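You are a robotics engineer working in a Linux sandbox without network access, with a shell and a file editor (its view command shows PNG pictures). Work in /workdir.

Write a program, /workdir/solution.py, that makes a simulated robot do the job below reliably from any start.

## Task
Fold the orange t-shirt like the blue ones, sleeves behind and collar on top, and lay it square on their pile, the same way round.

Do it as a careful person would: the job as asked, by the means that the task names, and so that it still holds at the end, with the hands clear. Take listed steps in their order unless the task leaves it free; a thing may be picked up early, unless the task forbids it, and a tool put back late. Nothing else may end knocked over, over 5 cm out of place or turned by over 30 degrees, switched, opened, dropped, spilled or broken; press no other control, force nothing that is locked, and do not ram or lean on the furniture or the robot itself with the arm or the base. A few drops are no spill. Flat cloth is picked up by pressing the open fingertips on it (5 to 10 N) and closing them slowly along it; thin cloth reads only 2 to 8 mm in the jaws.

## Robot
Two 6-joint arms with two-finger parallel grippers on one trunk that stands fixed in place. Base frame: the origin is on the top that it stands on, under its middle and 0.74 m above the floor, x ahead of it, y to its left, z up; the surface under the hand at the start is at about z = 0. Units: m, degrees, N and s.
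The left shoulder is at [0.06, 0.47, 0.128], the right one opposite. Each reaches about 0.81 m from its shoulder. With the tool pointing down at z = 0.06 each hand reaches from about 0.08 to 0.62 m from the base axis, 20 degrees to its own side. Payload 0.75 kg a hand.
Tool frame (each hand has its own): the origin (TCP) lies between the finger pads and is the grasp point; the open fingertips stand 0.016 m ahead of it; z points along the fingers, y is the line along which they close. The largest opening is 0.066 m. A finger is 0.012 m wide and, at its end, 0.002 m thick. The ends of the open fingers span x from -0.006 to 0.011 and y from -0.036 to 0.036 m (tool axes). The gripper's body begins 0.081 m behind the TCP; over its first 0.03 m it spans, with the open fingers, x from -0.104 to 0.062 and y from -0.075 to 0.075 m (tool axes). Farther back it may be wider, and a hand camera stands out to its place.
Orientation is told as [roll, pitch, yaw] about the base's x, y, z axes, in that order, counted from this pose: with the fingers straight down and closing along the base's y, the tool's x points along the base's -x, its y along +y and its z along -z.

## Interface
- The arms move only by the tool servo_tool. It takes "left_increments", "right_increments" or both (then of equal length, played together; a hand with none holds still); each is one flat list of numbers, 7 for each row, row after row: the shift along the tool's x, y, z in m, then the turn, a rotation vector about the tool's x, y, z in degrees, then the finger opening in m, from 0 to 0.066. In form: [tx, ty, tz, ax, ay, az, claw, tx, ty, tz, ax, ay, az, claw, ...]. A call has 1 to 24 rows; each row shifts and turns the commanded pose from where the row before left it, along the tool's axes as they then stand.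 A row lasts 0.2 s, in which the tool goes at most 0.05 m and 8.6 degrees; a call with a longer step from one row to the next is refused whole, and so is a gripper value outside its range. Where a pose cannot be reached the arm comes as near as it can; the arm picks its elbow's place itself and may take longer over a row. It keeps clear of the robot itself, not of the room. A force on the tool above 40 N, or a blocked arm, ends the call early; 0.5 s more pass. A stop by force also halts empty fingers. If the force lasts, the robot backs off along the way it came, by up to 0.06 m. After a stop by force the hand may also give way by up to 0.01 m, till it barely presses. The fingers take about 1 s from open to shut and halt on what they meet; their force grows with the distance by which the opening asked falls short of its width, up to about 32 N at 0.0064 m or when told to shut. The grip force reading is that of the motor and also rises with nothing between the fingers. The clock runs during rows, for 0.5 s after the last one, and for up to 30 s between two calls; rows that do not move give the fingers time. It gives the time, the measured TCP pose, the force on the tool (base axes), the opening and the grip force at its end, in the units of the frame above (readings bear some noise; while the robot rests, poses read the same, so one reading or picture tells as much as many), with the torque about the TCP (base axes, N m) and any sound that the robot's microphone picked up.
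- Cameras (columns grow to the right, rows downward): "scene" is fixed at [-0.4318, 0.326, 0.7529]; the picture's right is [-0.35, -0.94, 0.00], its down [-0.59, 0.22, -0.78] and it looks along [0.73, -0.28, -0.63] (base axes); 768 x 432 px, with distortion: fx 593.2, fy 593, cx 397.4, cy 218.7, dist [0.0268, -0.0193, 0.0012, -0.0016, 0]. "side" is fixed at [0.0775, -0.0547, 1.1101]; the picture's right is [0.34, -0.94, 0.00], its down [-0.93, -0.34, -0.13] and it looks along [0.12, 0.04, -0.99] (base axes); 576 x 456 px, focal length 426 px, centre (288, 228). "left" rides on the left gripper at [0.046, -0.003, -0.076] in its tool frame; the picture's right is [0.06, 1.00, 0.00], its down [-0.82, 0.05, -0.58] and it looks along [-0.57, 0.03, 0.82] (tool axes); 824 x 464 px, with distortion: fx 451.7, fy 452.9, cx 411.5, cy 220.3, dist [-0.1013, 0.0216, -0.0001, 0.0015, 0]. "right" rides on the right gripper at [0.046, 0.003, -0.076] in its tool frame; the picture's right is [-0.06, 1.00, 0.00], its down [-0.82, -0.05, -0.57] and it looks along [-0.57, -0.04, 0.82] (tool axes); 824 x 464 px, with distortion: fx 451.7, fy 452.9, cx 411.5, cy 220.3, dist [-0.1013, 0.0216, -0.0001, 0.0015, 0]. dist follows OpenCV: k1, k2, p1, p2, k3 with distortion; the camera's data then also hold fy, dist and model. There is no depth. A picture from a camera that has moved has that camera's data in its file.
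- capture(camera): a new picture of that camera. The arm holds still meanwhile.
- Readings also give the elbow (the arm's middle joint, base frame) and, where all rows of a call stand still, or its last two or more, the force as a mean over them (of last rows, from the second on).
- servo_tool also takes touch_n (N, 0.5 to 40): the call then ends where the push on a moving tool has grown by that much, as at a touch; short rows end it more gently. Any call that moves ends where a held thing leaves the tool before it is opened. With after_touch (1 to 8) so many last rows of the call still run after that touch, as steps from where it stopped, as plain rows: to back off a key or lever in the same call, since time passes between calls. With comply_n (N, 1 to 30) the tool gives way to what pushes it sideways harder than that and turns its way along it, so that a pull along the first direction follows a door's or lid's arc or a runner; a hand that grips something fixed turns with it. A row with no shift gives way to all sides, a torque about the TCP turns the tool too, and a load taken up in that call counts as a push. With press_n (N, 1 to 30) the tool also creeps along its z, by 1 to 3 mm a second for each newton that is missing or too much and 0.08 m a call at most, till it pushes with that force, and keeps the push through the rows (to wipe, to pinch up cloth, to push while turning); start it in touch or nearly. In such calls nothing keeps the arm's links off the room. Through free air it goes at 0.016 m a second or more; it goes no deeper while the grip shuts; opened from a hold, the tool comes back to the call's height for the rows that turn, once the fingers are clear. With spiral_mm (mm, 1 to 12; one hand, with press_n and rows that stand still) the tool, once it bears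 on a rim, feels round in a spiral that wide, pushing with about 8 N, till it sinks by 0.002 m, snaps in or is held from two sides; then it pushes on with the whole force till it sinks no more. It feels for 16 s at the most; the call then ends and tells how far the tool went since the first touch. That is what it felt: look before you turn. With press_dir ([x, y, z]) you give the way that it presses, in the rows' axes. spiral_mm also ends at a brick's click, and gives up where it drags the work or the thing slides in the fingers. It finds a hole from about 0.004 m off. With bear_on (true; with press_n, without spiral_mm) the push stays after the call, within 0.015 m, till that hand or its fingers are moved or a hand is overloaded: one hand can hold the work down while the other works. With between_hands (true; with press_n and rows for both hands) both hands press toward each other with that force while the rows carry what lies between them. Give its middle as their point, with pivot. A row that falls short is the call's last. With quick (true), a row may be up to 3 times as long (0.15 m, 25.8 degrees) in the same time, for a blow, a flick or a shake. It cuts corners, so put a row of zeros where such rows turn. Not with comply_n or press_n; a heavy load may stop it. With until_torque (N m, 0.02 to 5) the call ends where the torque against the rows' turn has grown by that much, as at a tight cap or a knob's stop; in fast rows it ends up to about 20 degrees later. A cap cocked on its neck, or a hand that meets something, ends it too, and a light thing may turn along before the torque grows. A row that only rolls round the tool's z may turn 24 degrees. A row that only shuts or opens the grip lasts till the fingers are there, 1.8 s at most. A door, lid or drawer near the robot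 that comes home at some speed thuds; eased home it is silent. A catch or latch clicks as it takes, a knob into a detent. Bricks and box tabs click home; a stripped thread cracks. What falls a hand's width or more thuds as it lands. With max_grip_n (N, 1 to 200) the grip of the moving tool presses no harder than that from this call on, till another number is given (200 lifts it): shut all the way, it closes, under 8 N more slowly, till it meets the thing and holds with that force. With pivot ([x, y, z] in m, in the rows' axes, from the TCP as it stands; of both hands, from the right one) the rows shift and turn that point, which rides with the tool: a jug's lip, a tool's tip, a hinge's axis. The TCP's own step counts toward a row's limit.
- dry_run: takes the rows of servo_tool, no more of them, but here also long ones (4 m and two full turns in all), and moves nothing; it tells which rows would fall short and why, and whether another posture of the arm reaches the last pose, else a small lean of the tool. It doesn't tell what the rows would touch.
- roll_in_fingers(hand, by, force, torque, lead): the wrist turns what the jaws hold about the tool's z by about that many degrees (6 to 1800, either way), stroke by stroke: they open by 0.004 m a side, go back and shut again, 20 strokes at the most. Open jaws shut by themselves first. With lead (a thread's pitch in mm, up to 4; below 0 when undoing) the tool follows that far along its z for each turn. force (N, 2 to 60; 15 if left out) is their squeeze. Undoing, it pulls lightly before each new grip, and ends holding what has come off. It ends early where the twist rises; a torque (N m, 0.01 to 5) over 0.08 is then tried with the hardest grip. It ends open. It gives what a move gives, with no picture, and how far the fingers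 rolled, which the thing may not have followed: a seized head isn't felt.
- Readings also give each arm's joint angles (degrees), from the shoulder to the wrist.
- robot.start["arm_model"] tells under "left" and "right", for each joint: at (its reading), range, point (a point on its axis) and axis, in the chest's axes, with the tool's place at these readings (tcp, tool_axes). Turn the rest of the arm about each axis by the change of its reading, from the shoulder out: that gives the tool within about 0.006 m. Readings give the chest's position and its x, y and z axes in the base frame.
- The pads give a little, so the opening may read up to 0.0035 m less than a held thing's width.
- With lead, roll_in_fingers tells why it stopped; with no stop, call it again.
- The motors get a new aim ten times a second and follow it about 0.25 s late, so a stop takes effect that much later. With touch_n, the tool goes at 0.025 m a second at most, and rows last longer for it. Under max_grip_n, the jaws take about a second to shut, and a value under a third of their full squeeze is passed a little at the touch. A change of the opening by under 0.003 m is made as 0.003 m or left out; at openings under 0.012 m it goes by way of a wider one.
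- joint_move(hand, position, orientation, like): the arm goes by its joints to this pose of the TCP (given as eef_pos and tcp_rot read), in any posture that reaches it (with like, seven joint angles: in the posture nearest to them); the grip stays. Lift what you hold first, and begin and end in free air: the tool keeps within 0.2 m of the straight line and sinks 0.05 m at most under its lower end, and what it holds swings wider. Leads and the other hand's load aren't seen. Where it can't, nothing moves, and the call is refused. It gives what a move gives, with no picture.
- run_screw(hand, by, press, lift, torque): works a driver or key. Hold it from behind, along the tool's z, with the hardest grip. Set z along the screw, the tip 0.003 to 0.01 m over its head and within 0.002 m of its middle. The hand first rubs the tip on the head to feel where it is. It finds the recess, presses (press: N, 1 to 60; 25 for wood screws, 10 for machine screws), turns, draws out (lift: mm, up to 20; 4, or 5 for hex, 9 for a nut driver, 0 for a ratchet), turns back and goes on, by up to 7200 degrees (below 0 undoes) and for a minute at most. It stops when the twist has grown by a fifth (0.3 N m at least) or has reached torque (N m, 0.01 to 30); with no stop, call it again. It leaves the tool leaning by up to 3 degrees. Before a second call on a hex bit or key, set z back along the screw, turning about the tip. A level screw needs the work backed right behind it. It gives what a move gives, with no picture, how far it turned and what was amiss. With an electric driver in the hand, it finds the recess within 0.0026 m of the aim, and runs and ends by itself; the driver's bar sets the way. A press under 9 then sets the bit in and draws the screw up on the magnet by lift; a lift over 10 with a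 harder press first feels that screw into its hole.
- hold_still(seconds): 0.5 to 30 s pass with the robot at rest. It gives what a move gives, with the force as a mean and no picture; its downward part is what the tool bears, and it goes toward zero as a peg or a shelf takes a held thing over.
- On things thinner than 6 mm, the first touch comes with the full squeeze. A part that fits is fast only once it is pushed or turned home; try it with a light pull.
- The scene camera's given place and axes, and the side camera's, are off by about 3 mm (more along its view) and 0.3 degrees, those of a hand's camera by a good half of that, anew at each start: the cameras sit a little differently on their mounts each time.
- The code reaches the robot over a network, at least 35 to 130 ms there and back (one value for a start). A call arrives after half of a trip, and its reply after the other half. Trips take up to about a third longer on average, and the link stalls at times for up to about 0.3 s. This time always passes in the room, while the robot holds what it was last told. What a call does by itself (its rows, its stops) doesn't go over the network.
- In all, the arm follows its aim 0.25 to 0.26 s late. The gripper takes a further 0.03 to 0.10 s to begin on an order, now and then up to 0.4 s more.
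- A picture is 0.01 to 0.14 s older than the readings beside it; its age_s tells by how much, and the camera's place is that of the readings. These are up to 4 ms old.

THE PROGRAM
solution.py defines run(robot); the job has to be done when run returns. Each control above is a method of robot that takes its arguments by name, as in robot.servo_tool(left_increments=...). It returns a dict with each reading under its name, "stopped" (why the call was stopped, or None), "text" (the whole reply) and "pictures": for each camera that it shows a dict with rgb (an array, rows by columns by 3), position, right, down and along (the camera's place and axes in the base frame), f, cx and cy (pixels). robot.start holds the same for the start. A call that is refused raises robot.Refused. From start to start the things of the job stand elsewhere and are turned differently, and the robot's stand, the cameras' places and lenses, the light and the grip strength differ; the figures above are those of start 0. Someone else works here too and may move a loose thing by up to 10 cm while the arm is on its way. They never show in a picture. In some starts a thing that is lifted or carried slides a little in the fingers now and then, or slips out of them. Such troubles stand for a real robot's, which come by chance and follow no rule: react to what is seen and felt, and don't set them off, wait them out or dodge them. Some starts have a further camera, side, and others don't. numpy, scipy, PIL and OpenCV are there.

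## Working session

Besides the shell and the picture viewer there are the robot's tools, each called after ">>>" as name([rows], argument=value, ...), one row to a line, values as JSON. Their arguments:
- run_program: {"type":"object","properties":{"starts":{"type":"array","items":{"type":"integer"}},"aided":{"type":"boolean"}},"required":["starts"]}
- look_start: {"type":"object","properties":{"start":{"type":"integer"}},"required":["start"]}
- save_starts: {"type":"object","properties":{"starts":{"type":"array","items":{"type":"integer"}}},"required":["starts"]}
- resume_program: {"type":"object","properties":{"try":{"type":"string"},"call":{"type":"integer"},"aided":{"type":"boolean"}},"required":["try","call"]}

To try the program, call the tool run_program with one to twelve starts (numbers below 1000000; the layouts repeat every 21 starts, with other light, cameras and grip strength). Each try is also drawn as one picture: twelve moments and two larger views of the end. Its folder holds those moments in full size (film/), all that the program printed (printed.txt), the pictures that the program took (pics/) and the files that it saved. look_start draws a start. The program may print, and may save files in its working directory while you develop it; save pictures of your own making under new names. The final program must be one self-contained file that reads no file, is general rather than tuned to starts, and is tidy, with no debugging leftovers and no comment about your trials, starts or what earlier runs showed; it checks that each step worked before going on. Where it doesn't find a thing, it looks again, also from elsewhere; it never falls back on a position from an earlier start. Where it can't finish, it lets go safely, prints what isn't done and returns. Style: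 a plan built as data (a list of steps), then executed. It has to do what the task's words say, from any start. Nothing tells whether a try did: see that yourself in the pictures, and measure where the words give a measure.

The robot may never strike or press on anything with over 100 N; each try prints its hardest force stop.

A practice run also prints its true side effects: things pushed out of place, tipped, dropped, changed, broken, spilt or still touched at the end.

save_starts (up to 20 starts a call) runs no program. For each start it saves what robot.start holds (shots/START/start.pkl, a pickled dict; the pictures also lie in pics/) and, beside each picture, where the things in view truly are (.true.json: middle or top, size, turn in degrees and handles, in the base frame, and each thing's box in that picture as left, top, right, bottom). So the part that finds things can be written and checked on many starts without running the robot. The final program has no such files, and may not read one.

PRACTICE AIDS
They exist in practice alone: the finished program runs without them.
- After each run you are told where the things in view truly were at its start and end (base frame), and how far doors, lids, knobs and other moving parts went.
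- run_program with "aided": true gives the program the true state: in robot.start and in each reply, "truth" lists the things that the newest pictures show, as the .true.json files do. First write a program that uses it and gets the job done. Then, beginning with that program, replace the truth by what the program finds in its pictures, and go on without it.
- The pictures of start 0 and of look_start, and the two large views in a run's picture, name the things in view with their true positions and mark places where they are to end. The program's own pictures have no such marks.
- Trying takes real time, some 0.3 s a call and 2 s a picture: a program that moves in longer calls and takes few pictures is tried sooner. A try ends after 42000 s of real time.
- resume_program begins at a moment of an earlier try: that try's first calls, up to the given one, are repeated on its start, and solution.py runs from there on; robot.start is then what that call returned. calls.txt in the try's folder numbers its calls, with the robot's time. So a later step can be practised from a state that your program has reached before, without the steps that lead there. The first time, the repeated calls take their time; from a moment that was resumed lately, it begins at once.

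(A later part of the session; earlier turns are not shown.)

View /workdir/view/b.png

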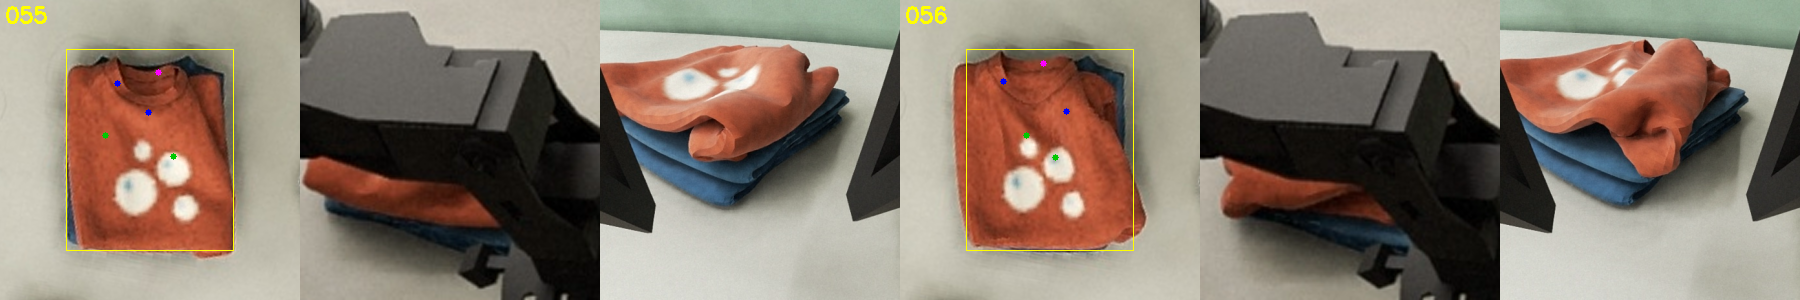

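```bash
cd /workdir && wc -l src/*.py && cat src/a_head.py && cat src/d_job.py
```

```text
  140 src/a_head.py
  198 src/b_see.py
  383 src/c_arms.py
  399 src/d_job.py
 1120 total
"""Fold the orange t-shirt and lay it on the pile of blue ones.

The heap is drawn out long and opened by its ends until the neck shows.  The
shirt is then spread face up by its shoulders, hung over its middle line and laid
down with the hem behind, and at last laid on the pile in a sideways zigzag that
turns both sleeves under.  A look from above comes before every step, and the
step is chosen by what it shows.

Units are metres and degrees; places on the table are complex numbers x + iy.
"""
from collections import namedtuple

import cv2
import numpy as np
from scipy import ndimage
from scipy.optimize import minimize
from scipy.spatial.distance import cdist
from scipy.spatial.transform import Rotation

HANDS = ("left", "right")
TRUNK = 0j
SHOULDER = {"left": 0.06 + 0.47j, "right": 0.06 - 0.47j}
SHOULDER_Z, UPPER_ARM, FOREARM, WRIST_TO_TIP = 0.128, 0.306, 0.3, 0.216
TCP_TO_TIP = np.array([0.0025, 0.0, 0.016])
CAMERA_TO_TIP = np.array([-0.0435, 0.0, 0.092])
CAMERA_DOWN = np.array([36, -11, 160])    # the tilt, lean and spin at which a hand's camera looks down
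TOOL_DOWN = Rotation.from_euler("y", 180, degrees=True)
WIDE_OPEN, FOUR_LAYERS, EMPTY = 0.066, 0.0037, 0.0009    # finger openings
SAG = 0.02          # how far a hand sinks for each metre that it reaches out
SPIN_LIMIT = 160
FAR_LIMIT = 0.57    # the hands' bodies stay short of this x
WORK_MIDDLE = 0.31 + 0.15j

# The shirt, as lengths towards the collar + i * lengths to the left of the neck's middle.
HALF_WIDTH = 0.147
PRINT = -0.145 + 0.005j
NECK = np.array([-0.032 - 0.098j, -0.052j, -0.010 - 0.028j, -0.013, -0.010 + 0.028j,
                 0.052j, -0.032 + 0.098j])
SLEEVE = np.array([-0.010 + 0.028j, 0.052j, -0.05 + 0.135j, -0.125 + 0.228j, -0.2 + 0.165j])
HEM = np.array([0.1 + 0.149j, 0.149j, -0.149j, 0.1 - 0.149j])    # from the hem's middle
SHOULDER_PINCH = -0.068 + 0.128j

# A folded shirt, from its middle.
PILE_LENGTH, PILE_WIDTH, PILE_TOP = 0.229, 0.189, 0.042
PILE_SIDE = np.array([0.102, 0.105 + 0.028j, 0.1145 + 0.052j, 0.092 + 0.0945j,
                      -0.108 + 0.0945j, -0.1145 + 0.088j])
PILE_OUTLINE = np.r_[PILE_SIDE, PILE_SIDE[::-1].conj()]


class Trouble(Exception):
    """A step did not go as it should."""


class OutOfReach(Trouble):
    """A step cannot be begun as the shirt lies; nothing has moved."""


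# ---------------------------------------------------------------- plane geometry

def heading(degrees):
    return np.exp(1j * np.radians(degrees))


def angle(direction):
    return np.angle(direction, deg=True)


def unit(direction):
    return direction / (abs(direction) + 1e-12)


def wrap(degrees):
    return (degrees + 180) % 360 - 180


def raised(places, z):
    """Places on the table as points at the height z."""
    places = np.asarray(places)
    return np.stack([places.real, places.imag, np.broadcast_to(z, places.shape)], -1)


def below(points):
    points = np.asarray(points)
    return points[..., 0] + 1j * points[..., 1]


def spaced(line, step):
    """Points at even steps along a polyline."""
    run = np.r_[0, np.cumsum(abs(np.diff(line)))]
    return np.interp(np.arange(0, run[-1], step), run, line)


class Frame(namedtuple("Frame", "origin axis")):
    """A shirt's own coordinates: towards the collar + i * to the left."""

    def __call__(self, own):
        return self.origin + self.axis * own

    def own(self, places):
        return (places - self.origin) / self.axis


def span(own, along=None, across=None):
    """Least and greatest coordinate of the points on a line across or along the shirt."""
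    if across is None:
        line = own.imag[abs(own.real - along) < 0.003]
    else:
        line = own.real[abs(own.imag - across) < 0.003]
    return np.array([line.min(), line.max()]) if len(line) else np.zeros(2)


# ---------------------------------------------------------------- places and ways of the fold

HANG_PLACE = {"left": 0.16 + 0.31j, "right": 0.2 + 0.14j}
TRAIL_END = 0.5 - 0.06j
PILE_SEARCH = (0.2 - 0.2j, 0.35 - 0.3j, 0.35 - 0.05j)
FOLD_PLACE = Frame(0.228 + 0.088j, heading(45))    # the crease of the halved shirt
HALF_LINE = 0.072    # from the print's middle down to the crease
FOLD_LINE = 0.105    # from the shirt's middle line out to where it is hung for the side folds

# The hands' way over the pile: towards the collar, the left and the right hand to the left
# of the pile's middle, height over the pile, and the left and the right hand's roll.
SHORT_DRAG = np.array([[0.01, 0.03, 0.03, 0.315, 0, 0],
                       [-0.012, -0.03, 0, 0.265, 0, 0],
                       [-0.012, -0.03, -0.07, 0.2, 0, 0],
                       [-0.012, -0.03, -0.095, 0.135, 0, 0],
                       [-0.012, -0.03, -0.075, 0.11, 0, 0],
                       [-0.01, 0, -0.01, 0.09, -15, 0],
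                       [-0.005, 0.045, 0.045, 0.05, -35, -5],
                       [-0.003, 0.073, 0.083, 0.022, -45, -10]])
LONG_DRAG = np.array([[0.015, 0.08, 0.08, 0.315, 0, 0],
                      [0.015, 0.03, 0.03, 0.257, 0, 0],
                      [0.015, -0.08, -0.08, 0.205, 0, 0],
                      [0.015, -0.165, -0.165, 0.143, 0, 0],
                      [0.012, -0.115, -0.115, 0.16, 0, 0],
                      [0.007, -0.04, -0.04, 0.127, 0, 0],
                      [0, 0.05, 0.05, 0.065, -35, -5],
                      [-0.003, 0.075, 0.085, 0.022, -45, -10]])




# ---------------------------------------------------------------- looking

class Job:
    """What is known of the shirt and the pile, and what has been done so far."""

    def __init__(self, robot):
        self.arms = Arms(robot)
        self.cameras = [name for name in ("side", "scene") if name in robot.start["pictures"]]
        self.shirt = self.pile = None
        self.pile_from_above = False
        self.taken = []      # the steps begun since the shirt was last drawn out
        self.left_at = {}    # where the last finished step left what it "held", the "neck", "crease" or "package"
        self.draws = 0       # times drawn out in a row
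        self.missed = []     # places where a pinch caught nothing

    def look(self):
        self.arms.park()
        fixed = {name: self.arms.picture(name) for name in self.cameras}
        self.look_at_shirt(fixed, PILE_TOP + 0.012 if "package" in self.left_at else 0.005)
        if "package" not in self.left_at:
            self.look_at_pile(fixed)
        self.arms.park()

    def look_at_shirt(self, fixed, z):
        """Map the shirt from above; the hands' cameras fill in what the fixed one can't see."""
        maps = {name: picture.read(picture.orange, GRID, z) for name, picture in fixed.items()}
        seen, viewed = maps.get("side", np.zeros(CELLS)), np.zeros(CELLS, bool)
        for _ in range(5):
            known = filled(seen, maps["scene"])
            shirt = largest(known > 0.5)
            if shirt.sum() * CELL ** 2 < 0.008:
                shirt = abs(GRID - WORK_MIDDLE) < 0.3
            blind = GRID[largest(grown(shirt, 0.012) & unseen(seen) & ~viewed)]
            if len(blind) < 100:
                break
            place = blind[np.argmin(abs(blind - blind.mean()))]
            picture = self.arms.view(place)
            picture.align(known, z)
            seen = filled(seen, picture.read(picture.orange, GRID, z))
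            viewed |= abs(GRID - place) < 0.06
        self.shirt = Shirt(filled(seen, maps["scene"]))

    def look_at_pile(self, fixed):
        self.pile_from_above = False
        for name, picture in fixed.items():
            pile = find_pile(picture)
            if pile:
                self.pile, self.pile_from_above = pile, name == "side"
                return
        for place in PILE_SEARCH:
            self.pile = self.pile or find_pile(self.arms.view(place))
        if not self.pile:
            raise Trouble("the blue pile is not in sight")

    def survey_pile(self):
        """Measure the pile from two heights, which shows how far the hand's camera aims off."""
        heights = np.array([0.46, 0.27])
        pictures = [self.arms.view(self.pile.origin, height) for height in heights]
        self.arms.park()
        high, low = (find_pile(picture) for picture in pictures)
        if not (high and low):
            raise Trouble("the blue pile is not in sight")
        share = (heights[1] - PILE_TOP) / (heights[0] - heights[1])
        self.pile = Frame(low.origin + share * (low.origin - high.origin), unit(low.axis + high.axis))

    def pinch(self, choices):
        return self.arms.pinch(self.shirt, choices, self.pile)


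# ---------------------------------------------------------------- how the shirt lies
# Each of these gives what its step needs to know, or None where the shirt doesn't lie that way.

def uncrossed(left, right):
    return abs(line_direction(left - right) - 90) < 118


def tips(job):
    """Points of the outline, those farthest from where the shirt was last held first."""
    shirt = job.shirt
    score = abs(shirt.outline - job.left_at.get("held", shirt.places.mean()))
    for place in job.missed:
        score[abs(shirt.outline - place) < 0.04] -= 0.1
    found = []
    for _ in range(8):
        found.append(shirt.corner(score))
        score[abs(shirt.outline - found[-1]) < 0.04] = -1
    return found


def long_ends(job):
    """The two ends of a shirt that was drawn out long enough for them to be corners."""
    low = tips(job)[0]
    held = job.shirt.corner(abs(job.shirt.outline - low))
    return [(low, held)] if job.draws and abs(held - low) > 0.45 - 0.03 * job.draws else None


def diagonals(job):
    """Each corner of an open hem with the sleeve across from it; first the pair that ends face up."""
    shirt = job.shirt
    misfit, frame = shirt.best_match(HEM)
    found = [(shirt.extreme(frame, left), shirt.extreme(frame, right)) for left, right in ((50, -135), (135, -50))]
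    found = [ends for ends in found if abs(ends[0] - ends[1]) > 0.36 and uncrossed(*ends)]
    if len(shirt.white) * CELL ** 2 > 0.0006:
        found.reverse()
    return found if found and misfit < 0.012 and not job.draws else None


def open_sides(job):
    """Shoulders whose sleeve lies open, each with the hem's corner below it."""
    shirt, found = job.shirt, []
    hem_misfit, hem = shirt.best_match(HEM)
    for mirror, order in ((np.asarray, 1), (np.conj, -1)):
        misfit, frame = shirt.best_match(mirror(SLEEVE)[::order])
        corner, shoulder = shirt.extreme(frame, angle(mirror(heading(150)))), frame(mirror(SHOULDER_PINCH))
        is_hem = hem_misfit < 0.01 and abs(hem(HEM[1:3]) - frame(mirror(SLEEVE[3]))).min() < 0.07
        if misfit < 0.0046 and not is_hem and 0.24 < abs(corner - shoulder) < 0.42 and uncrossed(corner, shoulder):
            found.append((misfit, shirt.inside(corner), shoulder))
    return [side[1:] for side in sorted(found)] if found and "held" in job.left_at and not job.draws else None


def chest(job):
    """The frame at the neck of a shirt that was laid flat, its two shoulders, and whether it is face up."""
    outline = job.shirt.neck(job.left_at.get("neck", np.inf))
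    if outline is None:
        return None, None, None
    steps = round(0.15 / OUTLINE_STEP)
    left, right = (job.shirt.inside(outline[i], 0.021) for i in (steps, -steps))
    frame = Frame(outline[0], -1j * unit(left - right))
    return frame, (left, right), np.sum(abs(job.shirt.white - frame(PRINT)) < 0.08) * CELL ** 2 > 0.0006


def side_to_turn(job):
    """The side by which a shirt that lies face down turns over when it is laid across."""
    frame, both, face_up = chest(job)
    if frame is None or face_up:
        return None
    side = job.shirt.inside(job.shirt.extreme(frame, -150)), both[1]
    return [side] if 0.24 < abs(side[0] - side[1]) < 0.42 and uncrossed(*side) else None


def shoulders(job):
    """The left and right shoulder of a shirt that was laid flat, face up."""
    _, both, face_up = chest(job)
    return both if face_up and abs(both[0] - both[1]) > 0.19 and uncrossed(*both) else None


def spread_frame(job):
    """The frame, at the print, of a shirt spread face up with its collar far; and its half width."""
    shirt = job.shirt
    if shirt.print is None:
        return None
    frame, stations = Frame(shirt.print, 1), np.arange(-0.22, -0.095, 0.01)
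    for _ in range(3):
        own = frame.own(shirt.places)
        sides = np.array([span(own, along=along) for along in stations])
        slope, offset = np.polyfit(stations, sides.mean(1), 1)
        frame = Frame(frame(1j * offset), frame.axis * unit(1 + 1j * slope))
    own, half_widths = frame.own(shirt.places), np.diff(sides)[:, 0] / 2
    ends = np.array([span(own, across=across) for across in (-0.06, 0.06)])
    hem = np.array([span(own, across=across)[0] for across in (-FOLD_LINE, FOLD_LINE)])
    checks = [abs(angle(frame.axis)) < 30,
              abs(half_widths - HALF_WIDTH).max() < 0.022,
              abs(frame.own(shirt.print).imag - PRINT.imag) < 0.025,
              abs(ends - [-0.26, 0.15]).max() < 0.032,
              hem.max() < -0.245]
    return (frame, np.median(half_widths)) if all(checks) else None


def halved_frame(job):
    """The frame, at the crease, of a shirt with its hem folded behind; and its length."""
    shirt = job.shirt
    if shirt.print is None or "crease" not in job.left_at:
        return None
    frame, stations = Frame(shirt.print, FOLD_PLACE.axis), np.arange(-0.09, 0.091, 0.01)
    for _ in range(3):
        own = frame.own(shirt.places)
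        slope, offset = np.polyfit(stations, [span(own, across=across)[0] for across in stations], 1)
        frame = Frame(frame(offset), frame.axis * unit(1 - 1j * slope))
    own = frame.own(shirt.places)
    sides = np.median([span(own, along=along) for along in (0.02, 0.025, 0.03)], 0)
    middle = (sides.mean() - PRINT.imag) / 2
    length = np.mean([span(own, across=middle + across)[1] for across in (-0.055, 0.055)])
    checks = [abs(angle(frame.axis / FOLD_PLACE.axis)) < 25,
              abs(sides - middle - [-HALF_WIDTH, HALF_WIDTH]).max() < 0.04,
              abs(frame.own(shirt.print).real - HALF_LINE) < 0.03,
              -0.015 < length - PILE_LENGTH < 0.024]
    return (Frame(frame(1j * middle), frame.axis), length) if all(checks) else None


def lies_on_pile(job):
    """Whether the shirt lies face up on the pile with its edges on the pile's."""
    if "package" not in job.left_at or job.shirt.print is None:
        return False
    own, half = job.pile.own(job.shirt.places), np.array([[PILE_LENGTH], [PILE_WIDTH]]) * [-0.5, 0.5]
    edges = [np.median([span(own, across=across) for across in (-0.06, -0.045, 0.045, 0.06)], 0),
             np.median([span(own, along=along) for along in (-0.08, -0.04, 0, 0.04)], 0)]
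    beyond = np.maximum(abs(own.real) - half[0, 1], abs(own.imag) - half[1, 1]).max()
    return abs(edges - half).max() < 0.025 and beyond < 0.035


# ---------------------------------------------------------------- the steps
# Each is given what the look found, and returns where it has left which part of the shirt.

def pair(left, right, middle, direction, opening=0.036):
    """Pinches for both hands on a line that will be carried to a middle and a direction."""
    grips = {}
    for hand, place, side in zip(HANDS, (left, right), (0.14, -0.14)):
        swing = angle((middle + side * heading(direction) - SHOULDER[hand]) / (place - SHOULDER[hand]))
        grips[hand] = Grip(place, left - right, opening, spin=direction - line_direction(left - right) - swing)
    return grips


def trail(arms, hand):
    """Hang the shirt from one hand and lay it out long."""
    over = HANG_PLACE[hand]
    arms.move({hand: [shifted(arms.sent[hand], [0, 0, 0.16]), pose_at((over + WORK_MIDDLE) / 2, 0.36, 20),
                      pose_at(over, 0.54, 40)]}, rest=1)
    arms.check_hold([hand])
    arms.move({hand: [pose_at(over + share * (TRAIL_END - over), z, 38)
                      for share, z in ((0.03, 0.48), (0.55, 0.27), (1, 0.03))]})
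    arms.release([hand], 0.035)
    return {"held": TRAIL_END}


def lay_flat(job, hold, start, end, drop, direction=90):
    """Hang the shirt, which reaches `drop` below the hands, and lay it down from start to end."""
    way = unit(end - start)
    hold.go((hold.middle, hold.direction, 0.14), (start + 0.09 * way, direction, drop + 0.05), rest=1)
    hold.go((start, direction, drop + 0.01), (end - 0.08 * way, direction, 0.085), (end, direction, 0.02))
    job.arms.release(HANDS, 0.03)
    return {"held": end}


def draw_out(job, tips):
    own = job.pile.own(job.shirt.places)
    on_pile = job.shirt.places[(abs(own.real) < 0.07) & (abs(own.imag) < 0.05)]
    if len(on_pile) * CELL ** 2 > 0.004:
        place = on_pile[np.argmin(abs(on_pile - job.pile(0.05 + 0.04j)))]
        choices = [{hand: Grip(place, job.pile.axis, 0.04, z=PILE_TOP + 0.025)} for hand in reversed(HANDS)]
    else:
        choices = [{hand: Grip(job.shirt.inside(tip), job.shirt.inside(tip) - tip, 0.04)}
                   for hand in HANDS for tip in tips]
    job.taken.clear()
    job.missed.append(tips[0])
    hand, = job.pinch(choices)
    job.missed.clear()
    return trail(job.arms, hand)


def open_by_ends(job, choices):
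    start, end = 0.14 + 0.12j, 0.465 + 0.195j
    hold = Hold(job.arms, job.pinch(pair(*map(job.shirt.inside, ends), start, 105) for ends in choices))
    hold.length = 0.32
    return lay_flat(job, hold, start, end, 0.34, 105)


def lay_across(job, sides):
    """Lay the shirt with its collar to the right, where either hand reaches either shoulder."""
    start, end = 0.14 + 0.19j, 0.48 + 0.2j
    hold = Hold(job.arms, job.pinch(pair(*side, start, 90) for side in sides))
    hold.length = max(hold.length, 0.345)
    return {**lay_flat(job, hold, start, end, 0.35), "neck": end - 0.12 - 0.225j}


def spread(job, shoulders):
    start, end = 0.115 + 0.18j, 0.485 + 0.18j
    hold = Hold(job.arms, job.pinch([pair(*shoulders, WORK_MIDDLE, 90)]))
    hold.length = max(hold.length, 0.24) + 0.02
    return {**lay_flat(job, hold, start, end, 0.38), "neck": end + 0.05}


def fold_hem_behind(job, found):
    """Hang the shirt over its middle line and lay it down with the hem half underneath."""
    frame, half_width = found
    pile = FOLD_PLACE.own(job.pile(PILE_OUTLINE))
    place = Frame(FOLD_PLACE(np.clip(pile.real.max() + 0.04, 0, 0.04)), FOLD_PLACE.axis)
    direction = angle(place.axis) + 90
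    sides = frame(-HALF_LINE + (half_width - 0.018) * np.array([1j, -1j]))
    hold = Hold(job.arms, job.pinch([pair(*sides, place.origin, direction, 0.034)]))
    hold.length += 0.02
    hold.go((hold.middle, hold.direction, 0.12), (place(0.255), direction, 0.25), rest=1)
    hold.go((place(0.25), direction, 0.208), (place(0.06), direction, 0.058, -15, -20),
            (place(0.005), direction, 0.017, -25, -40), step=0.035)
    job.arms.release(HANDS, 0.02)
    return {"crease": place.origin}


def lay_on_pile(job, found):
    """Hang the shirt from its left fold line and lay it on the pile so that both sides turn under."""
    frame, length = found
    if not job.pile_from_above:
        job.survey_pile()
    crease_end, collar_end = 0.02, 0.155
    hold = Hold(job.arms, job.pinch([{
        "left": Grip(frame(collar_end + 1j * FOLD_LINE), frame.axis, 0.05, -19, FOUR_LAYERS),
        "right": Grip(frame(crease_end + 1j * FOLD_LINE), frame.axis, 0.052, 27, FOUR_LAYERS)}]),
        floor=PILE_TOP + 0.02)
    hold.length += 0.018
    over, *way = zigzag(Frame(job.pile((crease_end + collar_end - length) / 2), job.pile.axis), hold.length)
    hold.go((hold.middle - 0.06j * frame.axis, hold.direction, 0.2), over, rest=1)
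    hold.trim()
    job.left_at = {"package": job.pile.origin}
    hold.go(*way, step=0.025)
    job.arms.release(HANDS)
    return job.left_at


def zigzag(target, length):
    """Waypoints over the pile, with as long a drag as the left arm's reach allows."""
    def furthest(along):
        across = np.arange(-0.2, 0.1, 0.002)
        return across[np.argmax(abs(target(along + length / 2 + 1j * across) - SHOULDER["left"]) < 0.8)]

    share = np.interp(furthest(0), [LONG_DRAG[:, 1].min(), SHORT_DRAG[:, 1].min()], [1, 0])
    way = []
    for along, left, right, z, left_roll, right_roll in SHORT_DRAG + share * (LONG_DRAG - SHORT_DRAG):
        left = max(left, furthest(along))
        tip = target(along + length / 2 + 1j * left)
        direction = angle(target.axis) + np.degrees(np.arcsin(min((left - right) / length, 0.55)))
        half = length / 2 * heading(direction)
        left_roll *= np.clip((0.74 - abs(tip - SHOULDER["left"])) / 0.14, 0, 1)
        right_roll += 25 * np.clip((0.145 - abs(tip - 2 * half - TRUNK)) / 0.03, 0, 1)
        way.append((tip - half, direction, PILE_TOP + z, left_roll, right_roll))
    way[0] = (way[0][0] + max(0, 0.21 - way[0][0].real), *way[0][1:3])
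    return way


# ---------------------------------------------------------------- the plan

# After each look the last step is taken whose `find` gives something and that has tries left.
Step = namedtuple("Step", "name find act tries")
PLAN = [
    Step("draw the shirt out", tips, draw_out, 1),
    Step("open it by its ends", long_ends, open_by_ends, 2),
    Step("open it by hem and sleeve", diagonals, open_by_ends, 2),
    Step("lay it across by a shoulder", open_sides, lay_across, 2),
    Step("turn it over", side_to_turn, lay_across, 2),
    Step("spread it face up", shoulders, spread, 3),
    Step("fold the hem behind", spread_frame, fold_hem_behind, 3),
    Step("lay it on the pile with the sleeves behind", halved_frame, lay_on_pile, 3),
]
MOST_STEPS = 30


def take_next_step(job):
    for step in reversed(PLAN):
        found = step.find(job) if job.taken.count(step) < step.tries else None
        if found is None:
            continue
        print(step.name)
        job.taken.append(step)
        try:
            job.left_at = step.act(job, found)
        except OutOfReach as trouble:
            print(f"  {trouble}")
            continue
        job.draws = job.draws + 1 if step is PLAN[0] else 0
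        return


def put_down(job):
    """Lay the shirt out long with a hand that still holds it up."""
    arms = job.arms
    carrier = [hand for hand in HANDS if arms.holds(hand) and arms.sent[hand][2] > 0.06][:1]
    others = [hand for hand in HANDS if hand not in carrier and not arms.is_parked(hand)]
    if others:
        arms.release(others, 0.035)
        arms.park(others)
    if carrier:
        job.left_at = {}
        job.left_at, job.draws = trail(arms, *carrier), 1


def let_go(job):
    """Put down whatever the hands still hold, and take them clear, one by one if need be."""
    arms = job.arms
    for move in [lambda: put_down(job)] + [lambda hand=hand: arms.park([hand]) for hand in 2 * HANDS]:
        try:
            move()
        except (Trouble, arms.robot.Refused) as trouble:
            print(f"  while letting go: {trouble}")


def run(robot):
    job = Job(robot)
    for count in range(MOST_STEPS + 1):
        try:
            job.look()
            if lies_on_pile(job):
                print("The shirt lies folded on the pile.")
                return
            if count < MOST_STEPS:
                take_next_step(job)
        except (Trouble, robot.Refused) as trouble:
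            print(f"  {trouble}")
            let_go(job)
    print("Not done: the shirt does not lie neatly folded on the pile.")
```

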